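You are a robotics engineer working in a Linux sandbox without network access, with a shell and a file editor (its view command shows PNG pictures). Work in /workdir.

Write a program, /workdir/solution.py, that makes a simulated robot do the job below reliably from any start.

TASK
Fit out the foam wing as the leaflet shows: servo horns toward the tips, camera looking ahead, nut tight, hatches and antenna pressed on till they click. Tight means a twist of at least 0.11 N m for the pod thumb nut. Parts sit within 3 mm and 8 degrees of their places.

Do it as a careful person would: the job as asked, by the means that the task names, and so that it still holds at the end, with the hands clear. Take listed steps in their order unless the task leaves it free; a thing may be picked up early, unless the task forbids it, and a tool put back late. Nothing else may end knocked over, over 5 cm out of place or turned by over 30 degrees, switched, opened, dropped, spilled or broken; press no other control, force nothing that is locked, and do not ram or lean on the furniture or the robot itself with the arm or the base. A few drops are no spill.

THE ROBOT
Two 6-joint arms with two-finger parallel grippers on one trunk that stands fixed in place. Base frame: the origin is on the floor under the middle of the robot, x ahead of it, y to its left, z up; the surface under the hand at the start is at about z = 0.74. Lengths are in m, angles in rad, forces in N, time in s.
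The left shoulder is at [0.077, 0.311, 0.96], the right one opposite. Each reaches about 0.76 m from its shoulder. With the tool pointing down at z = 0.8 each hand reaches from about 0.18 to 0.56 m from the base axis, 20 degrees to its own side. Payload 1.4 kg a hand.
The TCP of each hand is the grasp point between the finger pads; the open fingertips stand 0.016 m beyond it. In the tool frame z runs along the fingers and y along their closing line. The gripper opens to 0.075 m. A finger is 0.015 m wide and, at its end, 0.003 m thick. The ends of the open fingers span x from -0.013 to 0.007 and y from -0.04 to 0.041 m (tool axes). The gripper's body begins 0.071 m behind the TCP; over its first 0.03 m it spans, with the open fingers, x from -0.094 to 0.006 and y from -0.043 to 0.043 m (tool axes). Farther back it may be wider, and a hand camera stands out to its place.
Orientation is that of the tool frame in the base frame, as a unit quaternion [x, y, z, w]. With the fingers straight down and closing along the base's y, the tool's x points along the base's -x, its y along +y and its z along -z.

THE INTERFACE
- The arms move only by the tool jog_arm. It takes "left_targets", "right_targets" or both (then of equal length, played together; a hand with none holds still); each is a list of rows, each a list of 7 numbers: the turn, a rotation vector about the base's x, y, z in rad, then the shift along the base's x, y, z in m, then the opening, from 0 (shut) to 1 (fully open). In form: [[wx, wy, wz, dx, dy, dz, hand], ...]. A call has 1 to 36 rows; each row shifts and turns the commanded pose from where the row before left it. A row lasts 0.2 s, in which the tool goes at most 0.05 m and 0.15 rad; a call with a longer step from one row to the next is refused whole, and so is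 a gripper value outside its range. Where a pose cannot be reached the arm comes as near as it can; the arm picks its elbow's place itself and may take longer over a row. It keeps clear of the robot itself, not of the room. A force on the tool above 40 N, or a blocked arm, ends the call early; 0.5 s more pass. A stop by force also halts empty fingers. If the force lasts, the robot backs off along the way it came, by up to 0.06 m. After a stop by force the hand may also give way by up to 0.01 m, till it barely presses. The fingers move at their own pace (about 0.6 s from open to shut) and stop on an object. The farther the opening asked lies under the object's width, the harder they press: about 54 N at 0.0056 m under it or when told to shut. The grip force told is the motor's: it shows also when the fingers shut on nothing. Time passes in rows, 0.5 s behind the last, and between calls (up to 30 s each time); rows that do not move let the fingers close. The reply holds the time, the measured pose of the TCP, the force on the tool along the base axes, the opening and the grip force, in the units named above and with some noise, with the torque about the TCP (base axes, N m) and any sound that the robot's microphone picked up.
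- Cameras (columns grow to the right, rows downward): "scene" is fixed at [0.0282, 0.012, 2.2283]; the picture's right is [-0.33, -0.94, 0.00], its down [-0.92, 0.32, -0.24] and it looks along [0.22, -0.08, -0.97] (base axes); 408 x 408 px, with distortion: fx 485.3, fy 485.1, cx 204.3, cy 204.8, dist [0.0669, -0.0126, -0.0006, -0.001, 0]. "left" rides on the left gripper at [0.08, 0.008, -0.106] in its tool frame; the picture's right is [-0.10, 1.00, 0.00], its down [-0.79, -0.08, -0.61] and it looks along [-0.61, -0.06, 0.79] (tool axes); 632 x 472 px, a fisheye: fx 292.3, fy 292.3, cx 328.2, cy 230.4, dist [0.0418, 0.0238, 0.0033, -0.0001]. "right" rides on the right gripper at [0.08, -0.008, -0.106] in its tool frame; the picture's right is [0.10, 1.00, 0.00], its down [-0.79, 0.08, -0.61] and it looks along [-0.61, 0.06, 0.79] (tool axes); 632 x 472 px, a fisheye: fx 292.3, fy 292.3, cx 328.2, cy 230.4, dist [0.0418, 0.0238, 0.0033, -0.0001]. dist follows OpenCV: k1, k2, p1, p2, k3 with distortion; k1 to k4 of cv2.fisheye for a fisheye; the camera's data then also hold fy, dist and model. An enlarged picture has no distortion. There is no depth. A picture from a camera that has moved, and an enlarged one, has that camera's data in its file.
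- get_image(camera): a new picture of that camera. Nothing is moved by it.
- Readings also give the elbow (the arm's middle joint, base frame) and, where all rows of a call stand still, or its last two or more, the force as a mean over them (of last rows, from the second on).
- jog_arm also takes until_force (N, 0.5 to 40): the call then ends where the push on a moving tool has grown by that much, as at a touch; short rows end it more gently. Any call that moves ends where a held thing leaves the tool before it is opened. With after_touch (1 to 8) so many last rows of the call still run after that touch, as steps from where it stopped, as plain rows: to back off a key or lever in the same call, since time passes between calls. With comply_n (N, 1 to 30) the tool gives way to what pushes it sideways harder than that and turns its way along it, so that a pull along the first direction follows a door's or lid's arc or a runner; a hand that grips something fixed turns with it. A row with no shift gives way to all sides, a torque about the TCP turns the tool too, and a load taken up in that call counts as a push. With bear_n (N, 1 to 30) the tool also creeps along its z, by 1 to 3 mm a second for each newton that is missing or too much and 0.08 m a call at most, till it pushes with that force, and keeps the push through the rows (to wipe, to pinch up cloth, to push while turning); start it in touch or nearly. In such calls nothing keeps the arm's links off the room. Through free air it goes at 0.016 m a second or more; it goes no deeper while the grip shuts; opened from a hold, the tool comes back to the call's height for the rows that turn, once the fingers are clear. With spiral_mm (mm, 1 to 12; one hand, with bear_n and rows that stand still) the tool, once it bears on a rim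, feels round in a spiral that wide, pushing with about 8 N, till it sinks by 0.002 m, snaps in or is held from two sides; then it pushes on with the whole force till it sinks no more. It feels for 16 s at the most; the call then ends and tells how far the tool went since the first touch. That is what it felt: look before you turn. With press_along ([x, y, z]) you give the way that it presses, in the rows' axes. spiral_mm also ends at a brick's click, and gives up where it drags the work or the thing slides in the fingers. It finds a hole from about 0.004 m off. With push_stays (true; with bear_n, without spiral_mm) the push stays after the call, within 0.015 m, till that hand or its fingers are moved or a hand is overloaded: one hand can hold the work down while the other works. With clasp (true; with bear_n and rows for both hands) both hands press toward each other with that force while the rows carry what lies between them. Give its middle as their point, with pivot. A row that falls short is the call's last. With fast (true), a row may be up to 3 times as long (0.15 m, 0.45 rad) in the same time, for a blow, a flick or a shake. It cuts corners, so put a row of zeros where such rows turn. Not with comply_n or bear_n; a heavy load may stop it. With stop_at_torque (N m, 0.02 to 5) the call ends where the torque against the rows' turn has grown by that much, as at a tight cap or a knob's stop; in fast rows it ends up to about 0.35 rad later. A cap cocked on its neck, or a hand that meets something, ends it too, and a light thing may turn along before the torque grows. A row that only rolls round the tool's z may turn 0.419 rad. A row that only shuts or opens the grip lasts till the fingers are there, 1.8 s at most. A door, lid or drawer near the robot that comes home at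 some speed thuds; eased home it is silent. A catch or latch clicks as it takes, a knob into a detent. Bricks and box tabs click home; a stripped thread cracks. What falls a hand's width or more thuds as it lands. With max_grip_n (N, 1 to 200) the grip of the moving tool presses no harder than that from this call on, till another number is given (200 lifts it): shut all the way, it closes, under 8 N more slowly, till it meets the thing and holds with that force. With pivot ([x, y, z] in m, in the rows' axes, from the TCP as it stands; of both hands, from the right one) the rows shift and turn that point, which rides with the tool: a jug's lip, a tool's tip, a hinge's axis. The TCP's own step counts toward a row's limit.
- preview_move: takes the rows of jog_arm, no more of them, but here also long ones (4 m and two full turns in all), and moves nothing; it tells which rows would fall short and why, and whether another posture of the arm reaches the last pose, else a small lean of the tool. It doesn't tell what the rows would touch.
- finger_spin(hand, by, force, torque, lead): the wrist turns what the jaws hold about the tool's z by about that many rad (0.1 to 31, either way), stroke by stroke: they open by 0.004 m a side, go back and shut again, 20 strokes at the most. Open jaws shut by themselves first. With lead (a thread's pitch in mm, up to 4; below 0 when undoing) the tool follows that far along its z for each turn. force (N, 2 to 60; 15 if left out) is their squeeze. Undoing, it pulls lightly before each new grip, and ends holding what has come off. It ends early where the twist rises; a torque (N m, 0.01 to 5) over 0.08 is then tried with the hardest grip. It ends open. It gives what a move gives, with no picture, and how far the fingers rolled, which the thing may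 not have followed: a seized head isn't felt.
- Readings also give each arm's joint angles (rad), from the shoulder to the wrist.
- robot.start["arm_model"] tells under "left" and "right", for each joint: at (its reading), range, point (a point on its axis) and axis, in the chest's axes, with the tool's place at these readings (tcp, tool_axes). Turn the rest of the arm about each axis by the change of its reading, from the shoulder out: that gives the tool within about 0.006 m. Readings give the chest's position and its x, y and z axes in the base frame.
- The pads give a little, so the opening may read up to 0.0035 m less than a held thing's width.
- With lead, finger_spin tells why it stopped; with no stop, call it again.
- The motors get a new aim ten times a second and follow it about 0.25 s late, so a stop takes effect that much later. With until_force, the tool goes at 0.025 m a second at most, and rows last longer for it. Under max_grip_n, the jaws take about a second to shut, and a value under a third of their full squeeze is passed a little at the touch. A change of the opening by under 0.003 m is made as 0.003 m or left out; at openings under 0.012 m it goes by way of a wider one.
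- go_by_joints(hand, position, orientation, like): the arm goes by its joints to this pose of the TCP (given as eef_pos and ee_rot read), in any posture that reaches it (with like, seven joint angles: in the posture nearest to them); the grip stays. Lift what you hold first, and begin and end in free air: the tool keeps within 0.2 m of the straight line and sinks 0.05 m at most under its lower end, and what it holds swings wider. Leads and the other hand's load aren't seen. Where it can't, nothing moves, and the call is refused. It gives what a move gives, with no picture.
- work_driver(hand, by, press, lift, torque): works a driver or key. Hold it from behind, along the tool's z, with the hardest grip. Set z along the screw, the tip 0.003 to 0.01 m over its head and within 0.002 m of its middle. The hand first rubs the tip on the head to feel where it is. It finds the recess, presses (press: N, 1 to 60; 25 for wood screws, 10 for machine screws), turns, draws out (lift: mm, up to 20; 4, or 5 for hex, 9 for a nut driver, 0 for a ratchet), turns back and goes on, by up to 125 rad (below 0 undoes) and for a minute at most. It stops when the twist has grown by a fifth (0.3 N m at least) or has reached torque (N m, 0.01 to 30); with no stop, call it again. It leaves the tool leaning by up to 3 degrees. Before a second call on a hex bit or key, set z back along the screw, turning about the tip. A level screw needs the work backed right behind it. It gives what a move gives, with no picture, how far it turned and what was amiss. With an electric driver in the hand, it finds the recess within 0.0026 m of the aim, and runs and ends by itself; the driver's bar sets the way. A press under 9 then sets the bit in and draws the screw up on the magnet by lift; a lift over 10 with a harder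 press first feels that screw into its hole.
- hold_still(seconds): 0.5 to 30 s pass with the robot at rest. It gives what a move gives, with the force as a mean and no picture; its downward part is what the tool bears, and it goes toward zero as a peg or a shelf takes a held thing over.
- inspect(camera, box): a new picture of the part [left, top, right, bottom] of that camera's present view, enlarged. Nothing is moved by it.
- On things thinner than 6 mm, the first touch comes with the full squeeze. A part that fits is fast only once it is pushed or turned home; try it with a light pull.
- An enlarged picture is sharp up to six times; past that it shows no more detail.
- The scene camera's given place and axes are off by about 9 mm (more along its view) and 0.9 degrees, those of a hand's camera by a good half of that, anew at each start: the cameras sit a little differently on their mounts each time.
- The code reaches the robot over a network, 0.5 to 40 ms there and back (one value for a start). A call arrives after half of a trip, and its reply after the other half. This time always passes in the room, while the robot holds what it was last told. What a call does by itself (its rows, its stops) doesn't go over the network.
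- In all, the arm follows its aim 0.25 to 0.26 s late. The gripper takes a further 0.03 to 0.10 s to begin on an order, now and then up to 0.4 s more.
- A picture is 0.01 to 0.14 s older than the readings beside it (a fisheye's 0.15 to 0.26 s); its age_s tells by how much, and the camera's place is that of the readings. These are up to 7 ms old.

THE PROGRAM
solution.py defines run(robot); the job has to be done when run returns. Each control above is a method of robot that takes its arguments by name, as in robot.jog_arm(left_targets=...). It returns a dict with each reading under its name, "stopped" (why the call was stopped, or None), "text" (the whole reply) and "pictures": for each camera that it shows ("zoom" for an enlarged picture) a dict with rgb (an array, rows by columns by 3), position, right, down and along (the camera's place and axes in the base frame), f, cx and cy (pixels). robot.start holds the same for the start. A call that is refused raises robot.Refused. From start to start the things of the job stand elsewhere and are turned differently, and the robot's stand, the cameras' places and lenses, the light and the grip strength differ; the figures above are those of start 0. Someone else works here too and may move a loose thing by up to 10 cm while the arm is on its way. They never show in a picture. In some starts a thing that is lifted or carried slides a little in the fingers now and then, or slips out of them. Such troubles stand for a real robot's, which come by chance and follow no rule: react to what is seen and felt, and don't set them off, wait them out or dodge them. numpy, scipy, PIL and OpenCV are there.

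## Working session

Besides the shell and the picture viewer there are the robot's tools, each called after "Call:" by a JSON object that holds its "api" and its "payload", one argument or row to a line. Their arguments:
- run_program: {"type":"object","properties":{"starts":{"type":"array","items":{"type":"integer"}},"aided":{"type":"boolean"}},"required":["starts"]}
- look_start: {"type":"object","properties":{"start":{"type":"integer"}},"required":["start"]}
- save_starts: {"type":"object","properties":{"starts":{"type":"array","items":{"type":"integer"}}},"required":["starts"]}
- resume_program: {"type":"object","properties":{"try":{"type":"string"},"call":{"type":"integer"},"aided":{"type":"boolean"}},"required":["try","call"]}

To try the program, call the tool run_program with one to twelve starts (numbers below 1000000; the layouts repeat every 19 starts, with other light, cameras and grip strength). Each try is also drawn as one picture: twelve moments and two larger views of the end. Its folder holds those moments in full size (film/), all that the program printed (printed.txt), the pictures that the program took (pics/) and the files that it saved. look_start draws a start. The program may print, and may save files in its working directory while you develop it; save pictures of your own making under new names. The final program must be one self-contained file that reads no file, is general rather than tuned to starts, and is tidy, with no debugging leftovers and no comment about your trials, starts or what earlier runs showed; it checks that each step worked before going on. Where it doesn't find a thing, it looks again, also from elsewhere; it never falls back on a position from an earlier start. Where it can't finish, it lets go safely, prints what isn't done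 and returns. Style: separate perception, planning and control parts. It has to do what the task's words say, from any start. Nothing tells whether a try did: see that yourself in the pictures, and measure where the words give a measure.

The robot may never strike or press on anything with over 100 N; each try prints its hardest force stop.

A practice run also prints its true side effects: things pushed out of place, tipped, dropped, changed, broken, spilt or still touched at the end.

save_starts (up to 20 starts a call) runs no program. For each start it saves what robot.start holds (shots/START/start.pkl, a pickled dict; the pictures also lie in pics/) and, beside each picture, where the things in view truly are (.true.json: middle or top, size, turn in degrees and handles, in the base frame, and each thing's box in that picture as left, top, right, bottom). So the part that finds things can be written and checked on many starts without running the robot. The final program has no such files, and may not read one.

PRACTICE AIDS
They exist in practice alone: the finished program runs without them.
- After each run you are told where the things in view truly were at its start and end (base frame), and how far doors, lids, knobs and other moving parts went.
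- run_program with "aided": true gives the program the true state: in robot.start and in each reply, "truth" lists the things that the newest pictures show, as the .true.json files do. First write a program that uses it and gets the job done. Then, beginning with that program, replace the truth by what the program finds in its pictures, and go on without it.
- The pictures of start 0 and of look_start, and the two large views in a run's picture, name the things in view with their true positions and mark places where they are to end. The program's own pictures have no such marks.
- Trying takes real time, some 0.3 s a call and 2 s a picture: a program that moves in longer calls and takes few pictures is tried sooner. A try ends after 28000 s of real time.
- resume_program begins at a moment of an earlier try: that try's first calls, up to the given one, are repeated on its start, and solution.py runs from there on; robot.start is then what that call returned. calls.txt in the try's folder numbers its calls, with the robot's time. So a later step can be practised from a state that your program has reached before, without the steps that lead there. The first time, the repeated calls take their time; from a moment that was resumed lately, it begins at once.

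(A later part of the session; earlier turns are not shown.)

```bash
cd /workdir; ls; wc -l src/*.py
```

```text
__pycache__
brief.sh
build.py
dev_drop.sh
dev_sol.sh
e1.py
e2.py
e3.py
e4.py
ed.py
env.sh
exp1.py
fingercal.pkl
h.txt
kin0.pkl
kin1.pkl
lib
mont.py
o1.txt
o2.txt
partcal0.pkl
partcal1.pkl
partcal2.pkl
partcal3.pkl
partcal4.pkl
pics
prevD.pkl
runs
shots
show.py
show2.py
slip0.pkl
slip1.pkl
solution.py
src
src_031
src_032
src_033
start0
t1.py
t10.py
t11.py
t12.py
t13.py
t14.py
t15.py
t16.py
t17.py
t18.py
t19.py
t2.py
t20.py
t21.py
t22.py
t23.py
t24.py
t25.py
t26.py
t27.py
t28.py
t29.py
t3.py
t30.py
t31.py
t32.py
t4.py
t5.py
t6.py
t7.py
t8.py
t9.py
v
wing_sfm.pkl
wing_sfm2.pkl
wing_sfm3.pkl
wing_sfm4.pkl
wingcal.pkl
   102 src/a_base.py
   160 src/b_shapes.py
   371 src/c_catalogue.py
   206 src/d_fit.py
   284 src/e_search.py
   141 src/f_calibration.py
   432 src/g_scene.py
   175 src/h_arm.py
   635 src/i_plan.py
   186 src/j_arm.py
   730 src/k_job.py
  3422 total
```

```bash
cd /workdir; cat src/k_job.py
```

```text
# ======================================================================================
# Control: the job
# ======================================================================================


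SNAP_FORCES = (27, 31, 34)      # N
TIGHT = 0.15                    # N m
PITCH = 0.7                     # of the nut's thread
NEARLY_DOWN, SEATED = 1.0, 2.2  # the nut's height under which it is turned slowly, and under which a stop is its seat
UPRIGHT = 10 * DEG
LIGHT_TOUCH = 2.5               # N


def focus_on(kind, frame, border=12):
    return apply(frame, kind.shape.middle), kind.shape.extent + border


class Job:
    def __init__(self, rig):
        self.rig, self.arms, self.scene, self.planner = rig, rig.arms, rig.scene, rig.planner
        self.done = []      # the seats on which the work is over

    # ---- finding things

    def survey(self):
        """Calibrates both hands and finds the wing, the leaflet, the trays and the parts."""
        self.arms["right"].park()
        for arm in self.arms.values():
            arm.other.park()
            self.calibrate(arm)
            self.survey_tray(arm)

    def calibrate(self, arm):
        scene, calibration, hand = self.scene, self.rig.calibration, arm.hand
        for y, swing in ((60, 10), (20, 10), (160, -10), (160, 35)):
            arm.travel(shift(290, SIDE[hand] * y, 960) @ turn(Z, -SIDE[hand] * swing * DEG) @ DOWNWARD)
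            shots = arm.shoot((apply(arm.tool, (-10, 0, 0)), 55))
            calibration.mounts[hand], support = fit_mount([Picture(shot) for shot in shots], scene.nominal_mounts[hand], round(arm.width))
            view = scene.observe(hand, shots, arm.width, [])
            if support > 0.5 and (scene.wing_seen or scene.find_anew(view, "wing")):
                scene.balance[hand] = foam_balance(view, scene.wing)
                if scene.leaflet is None:
                    scene.leaflet, _ = search_leaflet(view, scene.wing)
                return
        raise Trouble(f"the {hand} camera does not find the wing")

    def survey_tray(self, arm):
        scene, name, used = self.scene, TRAYS[arm.hand].name, []
        centre = apply(scene.wing, (0, SIDE[arm.hand] * 340, 0))
        for _ in range(3):
            view = arm.look_at(centre, 310, [(centre + 75 * way * X, 110) for way in (-1, 1)], used)
            if view is None:
                raise Trouble(f"there is no place to look at the {name} from")
            used.append(unit(centre - view.camera[:3, 3]))
            if name in self.rig.calibration.known or scene.find_anew(view, name, SIDE[arm.hand]):
                centre = self.rig.calibration.place(name)[:3, 3]
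                parts = [part for part in scene.parts if part.kind.tray == arm.hand]
                scene.search(view, parts, centre)
                if all(part.score > LIKELY for part in parts):
                    return
        if name not in self.rig.calibration.known:
            raise Trouble(f"the {name} is not to be found")
        scene.presume(scene.parts)

    def look_around(self, point, distance, radius, used, ways=DOWN):
        """A new view of a point, by the hand that has it best in reach."""
        arm = min(self.arms.values(), key=lambda arm: np.linalg.norm(point - self.rig.calibration.kinematics[arm.hand].base))
        arm.other.park()
        view = arm.look_at(point, distance, [(point, radius)], used, ways)
        if view is None:
            raise Trouble("there is no place to look from")
        used.append(unit(point - view.camera[:3, 3]))
        return view

    def find(self, part, seat):
        """Looks for the part for a seat: near where it was last, then over its tray, then over the whole table."""
        if part.missed > 1:
            raise Trouble(f"the {part.name} is gone")
        scene, tray = self.scene, self.rig.calibration.place(TRAYS[part.kind.tray].name)[:3, 3]
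        places = [(np.r_[part.lost_at[:2], TABLE], 230)] * 2 if part.lost_at is not None else []
        places += [(tray, 290)] * 2 + [(apply(scene.wing, (x, y, 0)), 300) for x in (-40, 130) for y in (130, -130, 380, -380)]
        used = []
        for number, (point, distance) in enumerate(places):
            used = used if number and np.allclose(point, places[number - 1][0]) else []
            view = self.look_around(point, distance, 0.45 * distance, used)
            if point is tray:
                scene.find_anew(view, TRAYS[part.kind.tray].name, SIDE[part.kind.tray])
            scene.search(view, [part], point)
            if part.lost_at is not None and scene.fell_into(view, part, seat) or part.lies and self.confirm(part, used):
                return
        part.missed += 1
        raise Trouble(f"the {part.name} is not to be found")

    def confirm(self, part, used):
        """Tells whether a part that has been spotted is really there, if need be by a closer look."""
        point, radius = focus_on(part.kind, self.scene.where(part))
        if part.score < SURE and not self.scene.locate(self.look_around(point, 180, radius, list(used)), part):
            self.scene.lose(part, part.lost_at)
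        return part.lies

    def find_lettering(self, part):
        """Looks at a part from other sides until it is known which way up it lies."""
        used = [-Z]
        for _ in range(4):
            if not part.oriented:
                point, radius = focus_on(part.kind, self.scene.where(part))
                self.scene.locate(self.look_around(point, 170, radius, used), part)
        part.obscure, part.oriented = not part.oriented and part.lost_at is not None, True

    def find_wing(self):
        used = []
        for _ in range(3):
            view = self.look_around(self.scene.wing[:3, 3], 340, 150, used)
            if self.scene.wing_seen or self.scene.find_anew(view, "wing"):
                return
        raise Trouble("the wing is not to be found")

    # ---- taking a part

    def candidates(self, seat):
        return [part for part in self.scene.parts if part.name == seat.kind and part.seat not in self.done]

    def choose(self, seat):
        """The part for a seat and its next carry."""
        parts = self.candidates(seat)
        plans = []
        for part in sorted((part for part in parts if part.lies), key=lambda part: part.seat is None):
            if all(carry.cost > 2 for carry, _ in plans):
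                plans.append((self.planner.plan(part, seat), part))
        carry, part = min(plans, key=lambda pair: pair[0].cost)
        return part, carry

    def nudge(self, part):
        """Draws a part that cannot be taken where it lies to a better place, under the shut fingertips."""
        scene, before = self.scene, self.scene.where(part)
        plan = None if part.seat else self.planner.nudge(part)
        if plan is None:
            scene.lose(part, before[:3, 3])
            raise Trouble(f"there is no way to take the {part.name}")
        arm, (tool, way) = self.arms[plan[0]], plan[1:]
        arm.other.park()
        arm.opening = 0
        arm.travel(shift(0, 0, 35) @ tool)
        if scene.locate(arm.look(focus_on(part.kind, before, 20)), part) and gap(scene.where(part), before)[0] < 12:
            self.touch_down(arm, scene.where(part) @ inv(before) @ tool)
            arm.move(shift(0, 0, -9) @ arm.tool, stride=5)
            arm.move(shift(*way - 8 * Z) @ arm.tool, stride=8)
            arm.rise(50)
        arm.set_opening(FULL_OPENING)
        scene.lose(part, before[:3, 3] + way)

    def approach(self, part, hold):
        """Looks at a part from close by.  Gives the hold as it is to be, or None if it needs a new plan."""
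        arm, scene = self.arms[hold.hand], self.scene
        view = self.look_from_over(arm, part, hold)
        if not scene.finds(view, part):
            point, radius = focus_on(part.kind, hold.frame)
            if scene.finds(self.look_around(point, 190, radius, [unit(point - view.camera[:3, 3])]), part):
                view = self.look_from_over(arm, part, hold)
            else:
                scene.lose(part, hold.frame[:3, 3])
                scene.search(view, [part], part.lost_at)
                if not part.lies:
                    return None
                scene.read_lettering(view, part)
        if part.name == "fin":
            scene.right(part)
        scene.review(view, part)
        if not (part.oriented or part.obscure):
            self.find_lettering(part)
            return None
        return self.planner.still_fits(part, hold)

    def look_from_over(self, arm, part, hold):
        arm.other.park()
        arm.opening = hold.opening + 8 * (part.name == "fin" and hold.frame[2, 2] > 0.9)
        arm.travel(shift(*35 * way_out(hold.tool)) @ hold.tool @ shift(0, 0, -20))
        return arm.look(focus_on(part.kind, hold.frame, 20))

    def reach_around(self, arm, tool, name, way=None):
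        """Brings the open fingers around a thing, from above unless they are to come another way."""
        for height, stride in ((16, 20), (6, 6), (0, 4)):
            if np.linalg.norm(arm.force) < BLOCKED:
                arm.move(shift(*height * (way_out(tool) if way is None else way)) @ tool, stride=stride)
        arm.settle(tool, 1.2)
        if gap(arm.tool, tool)[0] > (4 if arm.force[2] > LIGHT_TOUCH else 6):
            raise Trouble(f"the fingers did not get around the {name}")

    def grasp(self, part, hold, way=None):
        arm = self.arms[hold.hand]
        self.reach_around(arm, hold.tool, part.name, way)
        arm.set_opening(0)
        if not -4 < arm.width - hold.width < 2:
            part.score = 0.0
            raise Trouble(f"the fingers did not close on the {part.name}")
        planned = inv(hold.symmetry @ hold.grasp)
        part.frame = part.gripped = slipped(planned, slip_between(planned, inv(arm.tool) @ hold.frame))
        part.bearer, part.seat, part.score, arm.grip_width = hold.hand, None, 0.75, hold.width
        part.clicked, part.in_doubt, part.blank = False, False, []

    def take(self, part, hold):
        arm, seat = self.arms[hold.hand], part.seat
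        self.grasp(part, hold)
        part.taken_from = None if seat or part.name == "fin" or part.obscure else hold.frame
        if seat:
            self.draw_out(arm, part, seat, hold)
        arm.rise(45)

    def hand_over(self, part, seat):
        """Has the other hand take a held part over in the air; gives the seat that it can then be put in."""
        giver, taker = self.arms[part.bearer], self.arms[part.bearer].other
        self.look_at_load(giver, part)
        carry = self.planner.take_over(part.kind, part.frame, giver.grip_width, self.planner.ends_for(part, taker.hand, seat))
        if not carry.take:
            raise Trouble(f"the {part.name} cannot be handed over")
        with self.trying(carry.take):
            giver.travel(carry.take.frame @ inv(part.frame))
            self.look_at_load(giver, part)
            hold = replace(carry.take, frame=giver.tool @ part.frame)
            taker.opening = hold.opening
            taker.travel(hold.tool @ STAND_OFF)
            try:
                hold.frame = self.scene.watch_load(taker.look(focus_on(part.kind, hold.frame, 20)), part, giver.tool, 3)
                if hold.frame is None:
                    raise Trouble(f"the {part.name} does not show in the other hand")
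                self.grasp(part, hold, -hold.tool[:3, 2])
            finally:
                free = taker if part.bearer == giver.hand else giver
                free.set_opening(free.width + 10)
                free.move(free.tool @ STAND_OFF, stride=10)
                free.park()
        return carry.seat

    def draw_out(self, arm, part, seat, hold):
        """Lifts a part out of its seat, or leaves it there if the wing comes along."""
        tool, calibration = arm.tool, self.rig.calibration
        before, height = (calibration.state.copy(), calibration.covariance.copy()), (inv(self.scene.wing) @ tool)[2, 3]
        arm.rise(seat.rim + 14)
        self.look_at_load(arm, part)
        if not self.scene.wing_seen or (inv(self.scene.wing) @ arm.tool)[2, 3] - height < 0.4 * (arm.tool - tool)[2, 3]:
            calibration.state, calibration.covariance = before
            calibration.loosen("wing", 6, 3)
            arm.move(shift(0, 0, 2) @ tool, stride=5)
            self.let_go(arm, part, hold)
            part.bearer, part.frame, part.seat = "wing", seat.frame @ nearest_symmetry(part.kind, seat.frame, part.frame), seat
            raise Trouble(f"the {part.name} sticks in the wing")

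    # ---- leaving a part

    def look_at_load(self, arm, part):
        return arm.look(focus_on(part.kind, arm.tool @ part.frame))

    def let_go(self, arm, part, hold):
        self.scene.lay(part, hold.frame @ hold.symmetry)
        arm.set_opening(self.planner.widest(part, hold))
        if arm.width > arm.opening + 1.5:       # the fingertips have caught on something wider
            arm.set_opening(arm.width + 6)
        arm.rise(45, way_out(arm.tool))

    def set_down(self, part, frame=None):
        """Sets a held part down on the table, in the given pose if it can be."""
        arm = self.arms[part.bearer]
        arm.other.park()
        hold = None if frame is None else self.planner.leaving(part, arm.grip_width, frame, self.planner.obstacles())[1]
        for _ in range(3):
            hold = hold or self.planner.put_aside(part, arm.grip_width)
            if hold is None:
                raise Trouble(f"there is no way to set the {part.name} down")
            arm.travel(shift(0, 0, 30) @ hold.tool)
            self.look_at_load(arm, part)
            if part.in_doubt:
                self.watch_from_side(arm, part)
            if hold := self.planner.leaving(part, arm.grip_width, hold.frame, self.planner.obstacles())[1]:
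                arm.move(shift(0, 0, 10) @ hold.tool, stride=10)
                arm.move(shift(0, 0, 2) @ hold.tool, stride=4)
                arm.move(shift(0, 0, max(-1.5, (arm.tool - hold.tool)[2, 3] - 4.5)) @ hold.tool, stride=2)
                self.let_go(arm, part, hold)
                return
        raise Trouble(f"the {part.name} keeps slipping")

    def hold_for(self, part, seat):
        arm = self.arms[part.bearer]
        _, hold = self.planner.leaving(part, arm.grip_width, self.scene.wing @ seat.frame, self.planner.obstacles(), seat)
        if hold is None:
            raise Trouble(f"the {part.name} cannot be put in as it is held")
        return hold

    def misfit(self, arm, part, seat):
        return misfit(part.kind, seat, inv(self.scene.wing) @ arm.tool @ part.frame)

    def steer(self, arm, part, seat, aim, lean=(0, 0, 0), rows=2):
        """Moves a held part toward a point (x, y, z) off its seat, leaning by a rotation vector."""
        at = self.misfit(arm, part, seat)
        righting = (lean - at[3:]) * (np.abs(lean - at[3:]) * part.kind.shape.extent > 0.25) * (1, 1, part.kind.turns < 8)
        foot = apply(self.scene.wing @ shift(*at[:3]) @ seat.frame, (0, 0, 0))
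< truncated lines 296-408 >
...1, 1), (1, -1), (-1, 1)])):
            seen = self.hover(arm, part, seat)
            if not seen:
                self.find_wing()
                self.hover(arm, part, seat)
            if not seen or part.in_doubt or part.kind.slender or attempt == 2:
                self.watch_from_side(arm, part)
            hold = self.hold_for(part, seat)
            caught = self.enter(arm, part, seat, hold, self.planner.corner_for(hold, seat, corner), attempt > 1)
            self.rig.calibration.loosen("wing", 1.8, 0.5)
            if caught:
                self.let_go(arm, part, hold)
                part.bearer, part.frame, part.seat, part.askew = "wing", seat.frame @ hold.symmetry, seat, False
                return
            self.draw_out(arm, part, seat, hold)
        raise Trouble(f"the {part.name} does not go in")

    def watch_from_side(self, arm, part):
        """Has the other hand's camera measure how a part is held."""
        tool, used = arm.tool, []
        point, radius = focus_on(part.kind, tool @ part.frame)
        across = tool[:3, 1] * np.sign(tool[:3, 1] @ (point - self.rig.calibration.kinematics[arm.other.hand].base))
        for _ in range(2):
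            view = arm.other.look_at(point, 280, [(point, radius)], used, [unit(across - 0.6 * Z)])
            if view is None or self.scene.wing_seen and self.scene.watch_load(view, part, arm.tool) is not None:
                break
            used.append(unit(point - view.camera[:3, 3]))
        arm.other.park()

    # ---- making sure of a part in its seat

    def examine(self, part, aslant=False):
        """Measures how a part lies in its seat: from where a hand is, or else aslant, which tells heights better."""
        scene, used = self.scene, []
        point, radius = focus_on(part.kind, scene.where(part))
        arm = min(self.arms.values(), key=lambda arm: np.linalg.norm(arm.tool[:3, 3] - point))
        if np.linalg.norm(arm.tool[:3, 3] - point) < 130 and not aslant and not part.kind.thin:
            view = arm.look((point, radius))
            if scene.wing_seen and scene.check_seat(view, part):
                return
        if not any(scene.check_seat(view, part) for view in self.views_aslant(part)):
            scene.lose(part, point)
            raise Trouble(f"the {part.name} is not in its place")

    def views_aslant(self, part):
        """Slanting views, one after another, of a part in its seat; of a thin part, views across it."""
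        scene, used = self.scene, []
        point, radius = focus_on(part.kind, scene.where(part))
        sides = slot_axes(part.seat)[1:] if part.kind.thin else np.eye(2)
        ways = [unit(scene.wing[:3, :2] @ side - 1.1 * Z) for side in np.vstack([sides, -sides])]
        for _ in range(3):
            view = self.look_around(point, 200, radius, used, ways)
            if scene.wing_seen or scene.find_anew(view, "wing"):
                yield view

    def reach_for(self, part, point):
        """Brings the shut fingertips of a hand to a point on or beside a part in its seat; gives that arm."""
        hand, tool = self.planner.touch(apply(self.scene.where(part), point))
        if hand is None:
            raise Trouble(f"there is no way to touch the {part.name}")
        arm = self.arms[hand]
        arm.other.park()
        arm.opening = 0
        arm.travel(shift(0, 0, 25) @ tool)
        before = self.scene.wing
        arm.look(focus_on(part.kind, self.scene.where(part)))
        self.touch_down(arm, self.scene.wing @ inv(before) @ tool)
        return arm

    def press(self, part, force):
        """Presses on a part in its seat, where it stands out the most."""
        arm = self.reach_for(part, part.kind.knobs[standing_out(part, part.kind.knobs).argmax()])
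        part.clicked |= arm.press_down(force)
        self.rig.calibration.loosen("wing", 1.5, 0.4)
        arm.rise(45)
        arm.set_opening(45)

    def touch_down(self, arm, tool):
        for height in (8, 3, -1):
            arm.move(shift(0, 0, height) @ tool, stride=5)

    def sink_spar(self, part, seat):
        """Checks the spar, and pushes an end that rests on the foam along until it drops; tells whether it is home."""
        for pushes in range(4):
            part.frame = seat.frame
            ends = next((ends for view in self.views_aslant(part) if (ends := self.scene.raised_ends(view, seat)) is not None), None)
            if ends == []:
                return True
            if ends is None or len(ends) == 2 or pushes == 3:
                break
            arm = self.reach_for(part, (0, ends[0] * (part.kind.shape.high[1] + 32), 16))
            arm.move(shift(*-32 * ends[0] * self.scene.wing[:3, 1]) @ arm.tool, stride=4)
            self.rig.calibration.loosen("wing", 3, 1)
            arm.rise(45)
        self.examine(part)
        part.askew = bool(ends) or not sits_well(part)
        return not part.askew

    def secure(self, part, seat):
        """Checks a part that has been let go, and presses it if need be; tells whether it is home."""
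        for attempt in range(3):
            self.examine(part)
            if not (sits_well(part) or part.clicked or part.kind.thin):
                self.examine(part, aslant=True)
            if part.clicked or sits_well(part) and not seat.clicks:
                return True
            if attempt == 2 or np.linalg.norm(misfit(part.kind, seat, part.frame)[:2]) > 2.5:
                break
            self.press(part, SNAP_FORCES[attempt + 1] if seat.clicks else 5)
        part.askew = not sits_well(part)
        return not part.askew

    # ---- the nut

    def steady_wing(self, arm, stroke):
        """Brings a hand's fingers around a fin's socket, clear of the other hand's stroke."""
        kinematics = self.rig.calibration.kinematics[arm.other.hand]
        middle = stroke[len(stroke) // 4:len(stroke) - len(stroke) // 4:4]
        tool = self.planner.steadying(arm.hand, sum((arm_obstacles(kinematics, other, NUT_OPENING) for other in middle), []))
        if tool is None:
            raise Trouble("there is no way to hold the wing")
        arm.opening, before = SOCKET_OPENING, self.scene.wing
        arm.travel(shift(0, 0, 35) @ tool)
        arm.look()
        self.reach_around(arm, self.scene.wing @ inv(before) @ tool, "wing")

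    def nut_height(self, arm, part):
        self.rig.calibration.loosen("wing", 2, 1)
        view = arm.look(focus_on(part.kind, self.scene.where(part), 16))
        if not (self.scene.wing_seen and self.scene.check_seat(view, part)):
            raise Trouble("the nut does not show on the stud")
        return misfit(part.kind, part.seat, part.frame)[2]

    def tighten(self, part, seat):
        """Runs the nut down the stud until it is tight, while the other hand holds the wing.  The nut's
        height is measured between bouts of strokes, with the foam let go."""
        self.examine(part)
        height = misfit(part.kind, seat, part.frame)[2]
        hand = max(HANDS, key=lambda hand: min(len(self.planner.stroke(hand, height)), 32) - (hand == "left"))
        arm = self.arms[hand]
        arm.other.park()
        arm.opening = NUT_OPENING
        stroke = self.planner.stroke(hand, height)
        arm.travel(shift(0, 0, 20) @ stroke[len(stroke) // 2])
        self.steady_wing(arm.other, stroke)
        arm.move(*shift(0, 0, 10) @ self.planner.stroke(hand, height, arm.other.as_obstacles())[:len(stroke) // 2][::-1])
        heights, stops = [self.nut_height(arm, part)], 0
        while len(heights) < 10 and not (stops == 2 and heights[-1] < SEATED):
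            arm.other.set_opening(0)
            if arm.other.width < 6:
                raise Trouble("the fingers did not close on the wing")
            stalled = len(heights) > 1 and heights[-2] - heights[-1] < 0.2 and heights[-1] > SEATED
            near = heights[-1] < NEARLY_DOWN or stops and heights[-1] < SEATED
            stops = self.run_down(arm, part, heights[-1], near, stalled)
            arm.other.set_opening(SOCKET_OPENING)
            heights.append(self.nut_height(arm, part))
        arm.rise(45)
        arm.other.rise(45)
        return stops == 2 and heights[-1] < SEATED

    def run_down(self, arm, part, height, near, stalled):
        """A bout of strokes on the nut, slow ones if it is nearly down; tells how many in a row were
        stopped by its twist."""
        stops = 0
        for number in range(7):
            stroke = self.planner.stroke(arm.hand, height, arm.other.as_obstacles())
            arm.move(stroke[0], stride=4)
            arm.set_opening(0)
            if abs(arm.width - part.kind.shape.high[0] * 2) > 3.5:
                raise Trouble("the fingers did not close on the nut")
            stroke = arm.rolls(1)[:8 if stops else len(stroke)]
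            if near:
                stopped = arm.move(*stroke, swing=0.05, stop_at_torque=TIGHT)
            else:
                stopped = arm.move(*stroke, stop_at_torque=2 * TIGHT, **{"bear_n": 3} if stalled else {"swing": 0.25, "fast": True})
            stops = stops + 1 if "torque" in (stopped or "") else 0
            height -= PITCH * len(stroke) * ROLL_STEP / (2 * np.pi)
            arm.set_opening(NUT_OPENING)
            arm.move(*shift(0, 0, 8) @ arm.rolls(-1), swing=0.35, stride=8, fast=True)
            if stops == 2 or stalled and number or not near and (stops or height < NEARLY_DOWN):
                break
        return stops

    # ---- bringing things within reach

    def slide(self, name, goal):
        """Slides the wing or a tray to a pose, if a hand can."""
        if goal is None or not (hold := self.planner.sliding(name, goal)):
            return
        arm, calibration = self.arms[hold.hand], self.rig.calibration
        arm.other.park()
        arm.opening = FULL_OPENING if name == "wing" else hold.opening + 4
        arm.travel(shift(0, 0, 45) @ hold.tool)
        self.look_over(arm, name)
        self.reach_around(arm, calibration.place(name) @ hold.grasp, name)
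        opening = arm.opening
        arm.set_opening(0)
        held = inv(arm.tool) @ calibration.place(name)
        arm.move(goal @ inv(held), stride=10, swing=0.04)
        calibration.put(name, arm.tool @ held)
        arm.set_opening(opening)
        arm.rise(45)
        self.look_over(arm, name)

    def look_over(self, arm, name):
        view = arm.look()
        if name == "wing" and not (self.scene.wing_seen or self.scene.find_anew(view, "wing")):
            self.find_wing()
            raise Trouble("the wing is not where it was thought to be")

    def arrange(self):
        for tray in TRAYS.values():
            self.slide(tray.name, self.planner.tray_goal(tray.name))

    # ---- the order of work

    @contextlib.contextmanager
    def trying(self, hold):
        """Has the planner shun a hold if it leads to trouble."""
        try:
            yield
        except Slip:
            raise
        except Trouble:
            self.planner.shunned.append(hold)
            raise

    def carry(self, seat):
        """Takes the part for a seat one carry further."""
        part, carry = self.choose(seat)
        if not carry.take:
            return self.nudge(part)
        with self.trying(carry.take):
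            if not (hold := self.approach(part, carry.take)):
                return None
            self.take(part, hold)
        if part.obscure:
            part.obscure, part.oriented, part.lost_at = False, False, None
            return self.set_down(part)
        if not carry.leave:
            with self.trying(carry.take):
                return self.insert(part, self.hand_over(part, seat))
        with self.trying(carry.leave):
            return self.insert(part, carry.seat) if carry.seat else self.set_down(part, carry.leave.frame)

    def advance(self, seat):
        """Takes the work on a seat one step further; tells whether the seat is finished."""
        for part in self.candidates(seat):
            if not part.lies and not (part.missed and any(other.lies for other in self.candidates(seat))):
                self.find(part, seat)
        part = self.scene.occupant(seat)
        if part is None or part.askew:
            self.slide("wing", self.planner.wing_goal())
            self.carry(seat)
            part = self.scene.occupant(seat)
        if part is None or part.askew:
            return False
        return bool({"nut": self.tighten, "spar": self.sink_spar}.get(part.name, self.secure)(part, seat))

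    def recover(self):
        """Frees both hands and lifts them clear."""
        for arm in self.arms.values():
            if not self.scene.load(arm.hand) and arm.opening < arm.width - 1.5:
                arm.set_opening(arm.width + 8)
        for arm in self.arms.values():
            if self.planner.hemmed_in(arm.hand, arm.tool, arm.width):
                arm.rise(50)
        for hand in HANDS:
            if (part := self.scene.load(hand)) and (socket := self.planner.socket_for(part, self.arms[hand].grip_width)):
                with self.trying(self.hold_for(part, socket)):
                    self.insert(part, socket)
            elif part:
                self.set_down(part)

    def abandon_loads(self):
        """Lowers whatever is still held until it touches, and lets it go."""
        for arm in self.arms.values():
            if part := self.scene.load(arm.hand):
                self.scene.lose(part, arm.tool[:3, 3])
                arm.move(shift(0, 0, TABLE - arm.tool[2, 3]) @ arm.tool, stride=8, until_force=6)
                arm.set_opening(arm.width + 10)
                arm.rise(60)

    def withdraw(self):
        for arm in self.arms.values():
            arm.park()

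    def persist(self, step, tries):
        """Takes a step again and again until it is through; it gives False while there is more to do."""
        for _ in range(tries):
            try:
                self.recover()
                if step() is not False:
                    return True
            except (Trouble, ArithmeticError, ValueError, LookupError, TypeError) as trouble:
                self.note(trouble)
        return False

    def fit(self, seat):
        """Works on a seat; tells whether it is finished."""
        finished = self.persist(lambda: self.advance(seat), 24)
        self.done.append(seat)
        self.planner.shunned.clear()
        return finished

    def note(self, text):
        print(text)


def run(robot):
    job, undone = Job(Rig(robot)), list(SEATS)
    if job.persist(job.survey, 3):
        job.persist(job.arrange, 1)
        for seat in SEATS:
            if job.fit(seat):
                undone.remove(seat)
            elif job.scene.occupant(seat) is None:
                break
    if not job.persist(job.withdraw, 3):
        with contextlib.suppress(Trouble):
            job.abandon_loads()
            job.withdraw()
    print("Not done: " + ", ".join(seat.name for seat in undone) if undone else "The wing is fitted out.")
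```

```bash
cd /workdir; sed -n 294,410p src/k_job.py
```

```text
        righting = (lean - at[3:]) * (np.abs(lean - at[3:]) * part.kind.shape.extent > 0.25) * (1, 1, part.kind.turns < 8)
        foot = apply(self.scene.wing @ shift(*at[:3]) @ seat.frame, (0, 0, 0))
        goal = leaned(foot, self.scene.wing, np.r_[aim - at[:3], righting]) @ arm.tool
        arm.move(goal, stride=max(gap(goal, arm.tool)[0] / (rows - 0.1), 0.1))
        return self.misfit(arm, part, seat)

    def sink(self, arm, part, seat, aim, lean=(0, 0, 0), stride=4):
        """Lowers a held part in short steps, until it is at a point or rests lightly on something."""
        at, lag, free = self.misfit(arm, part, seat), 0, min(arm.force[2], 1)
        while at[2] > aim[2] + 0.5 and lag < 7 and arm.force[2] - free < LIGHT_TOUCH:
            height = max(aim[2] - 1, at[2] - stride)
            at = self.steer(arm, part, seat, np.r_[aim[:2], height], lean)
            lag += at[2] - height
        return at

    def line_up(self, arm, part, seat, aims, lean):
        """Brings a held part to the mouth of its seat."""
        for number, aim in enumerate(aims):
            self.steer(arm, part, seat, aim, lean, 3 if number else 4)
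            if number == 0 or number == 1 and seat.fit not in ("pocket", "slot"):
                self.look_at_load(arm, part)

    def feel_for(self, arm, part, seat, aim, lean, across):
        """Lowers a held part to a point in its seat.  Where it lands on the rim, it is drawn to and
        fro there; tells whether it has sunk in."""
        at = self.sink(arm, part, seat, aim, lean, 3)
        side = -1 if at[:2] @ across > 0 else 1
        for offset in side * np.array([2, 3, 0, -2.5, -4, 0, 4]):
            if at[2] < aim[2] + 2.2:
                break
            bearing = np.clip(1.5 - arm.force[2], -1, 1.5)
            at = self.steer(arm, part, seat, np.r_[aim[:2] + offset * across, at[2] - bearing], lean, 4)
        return at[2] < aim[2] + 2.2

    def push_to_walls(self, arm, part, seat, way, height, lean):
        """Pushes a part that has dipped into its seat against the walls that the signs in `way` name."""
        at = self.misfit(arm, part, seat)
        for _ in range(3):
            aside = np.where(way, way * np.maximum(at[:2] * way, 2), at[:2])
            at = self.steer(arm, part, seat, np.r_[aside, height], lean, 4)
            if np.all(at[:2] * way >= 0.6 * np.abs(way)):
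                break
        return at[:2] + 0.5 * way

    def lower_in(self, arm, part, seat, aside, short, lean=(0, 0, 0)):
        """Lowers a held part from the mouth of its seat as far as the fingers can follow; tells whether it is caught."""
        depth, limit = max(short - 3, 0), max(seat.caught - 1.5, short - 0.5)
        at = self.steer(arm, part, seat, np.r_[aside, max(seat.rim - 3, depth - 1)], lean, 4)
        at = self.sink(arm, part, seat, np.r_[at[:2], depth], lean, 6)
        if at[2] > depth + 1 and seat.fit in ("pocket", "slot"):
            at = self.steer(arm, part, seat, np.r_[at[:2] - np.clip(aside, -1, 1), at[2] - 2], lean)
        if seat.fit == "pocket" and limit + 1 > at[2] > max(depth, limit - 3.5):
            self.rig.calibration.loosen("wing", 1.8, 0.5)
            self.look_at_load(arm, part)
            return not self.scene.wing_seen or np.abs(self.misfit(arm, part, seat)[:2]).max() < 2.5
        return at[2] < limit

    def slot_in(self, arm, part, seat, corner, lean, short):
        """Dips a held part into its slot and lowers it along the slot's end; tells whether it is caught.
        The spar, which the fingers cannot follow far, is let go with its end still dipped."""
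        along, across = slot_axes(seat)
        height = seat.rim - (1 if part.name == "fin" else 4)
        if not self.feel_for(arm, part, seat, np.r_[-4 * corner * along, height], lean, across):
            return False
        aside = self.push_to_walls(arm, part, seat, corner * along, height, lean)
        return self.lower_in(arm, part, seat, aside, short, lean * (part.name == "spar"))

    def snap_on(self, arm, part, seat, feeling):
        """Presses a held part home, if need be after feeling for its clips; tells whether it went on."""
        if seat.fit == "clips":
            self.steer(arm, part, seat, np.r_[0, 0, seat.rim - 2], rows=3)
        elif not self.feel_for(arm, part, seat, np.r_[0, 0, seat.rim - 4.5], np.zeros(3), unit((inv(self.scene.wing) @ arm.tool)[:2, 0])):
            return False
        part.clicked = feeling and arm.feel_in(SNAP_FORCES[0]) or arm.press_down(SNAP_FORCES[0])
        self.rig.calibration.loosen("wing", 2, 0.6)
        if part.clicked:
            return True
        self.look_at_load(arm, part)
        at = self.misfit(arm, part, seat)
        return at[2] < seat.caught - 1.5 and np.linalg.norm(at[:2]) < 2

    def screw_on(self, arm, part, seat):
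        """Sets the nut on the stud and gives it a first turn; tells whether it has stayed on."""
        self.steer(arm, part, seat, np.r_[0, 0, seat.caught - 1], rows=3)
        arm.move(*arm.rolls(1)[:36], bear_n=3)
        self.rig.calibration.loosen("wing", 4, 3)
        self.look_at_load(arm, part)
        at = self.misfit(arm, part, seat)
        return np.linalg.norm(at[:2]) < 5 and -2 < at[2] < seat.rim - 0.3

    def hover(self, arm, part, seat):
        """Brings a held part over its seat and measures where it is."""
        hold = self.hold_for(part, seat)
        goal = shift(0, 0, seat.rim + 22 - hold.short) @ hold.tool
        arm.travel(arm.rolls(-1, goal)[:18][-1] if seat.fit == "thread" else goal)
        view = self.look_at_load(arm, part)
        return self.scene.wing_seen or self.scene.find_anew(view, "wing")

    def enter(self, arm, part, seat, hold, corner, feeling):
        """One attempt to bring a held part from over its seat into it; tells whether it is caught."""
        lean, aims = way_in(seat, corner)
        self.line_up(arm, part, seat, aims, lean)
        if seat.fit == "thread":
            return self.screw_on(arm, part, seat)
        if seat.clicks and arm.tool[2, 2] < -math.cos(UPRIGHT):
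            return self.snap_on(arm, part, seat, feeling and seat.fit == "clips")
        if seat.fit == "slot":
            return self.slot_in(arm, part, seat, corner, lean, hold.short)
        aside = self.push_to_walls(arm, part, seat, corner, aims[-1][2] - 0.5, lean) if seat.fit == "pocket" else np.zeros(2)
        return self.lower_in(arm, part, seat, aside, hold.short)

    def insert(self, part, seat):
        """Brings a held part into its seat until it is caught there, and lets it go."""
        arm = self.arms[part.bearer]
        for attempt, corner in enumerate(np.array([(1, 1), (-1, -1), (1, 1), (1, -1), (-1, 1)])):
            seen = self.hover(arm, part, seat)
            if not seen:
```

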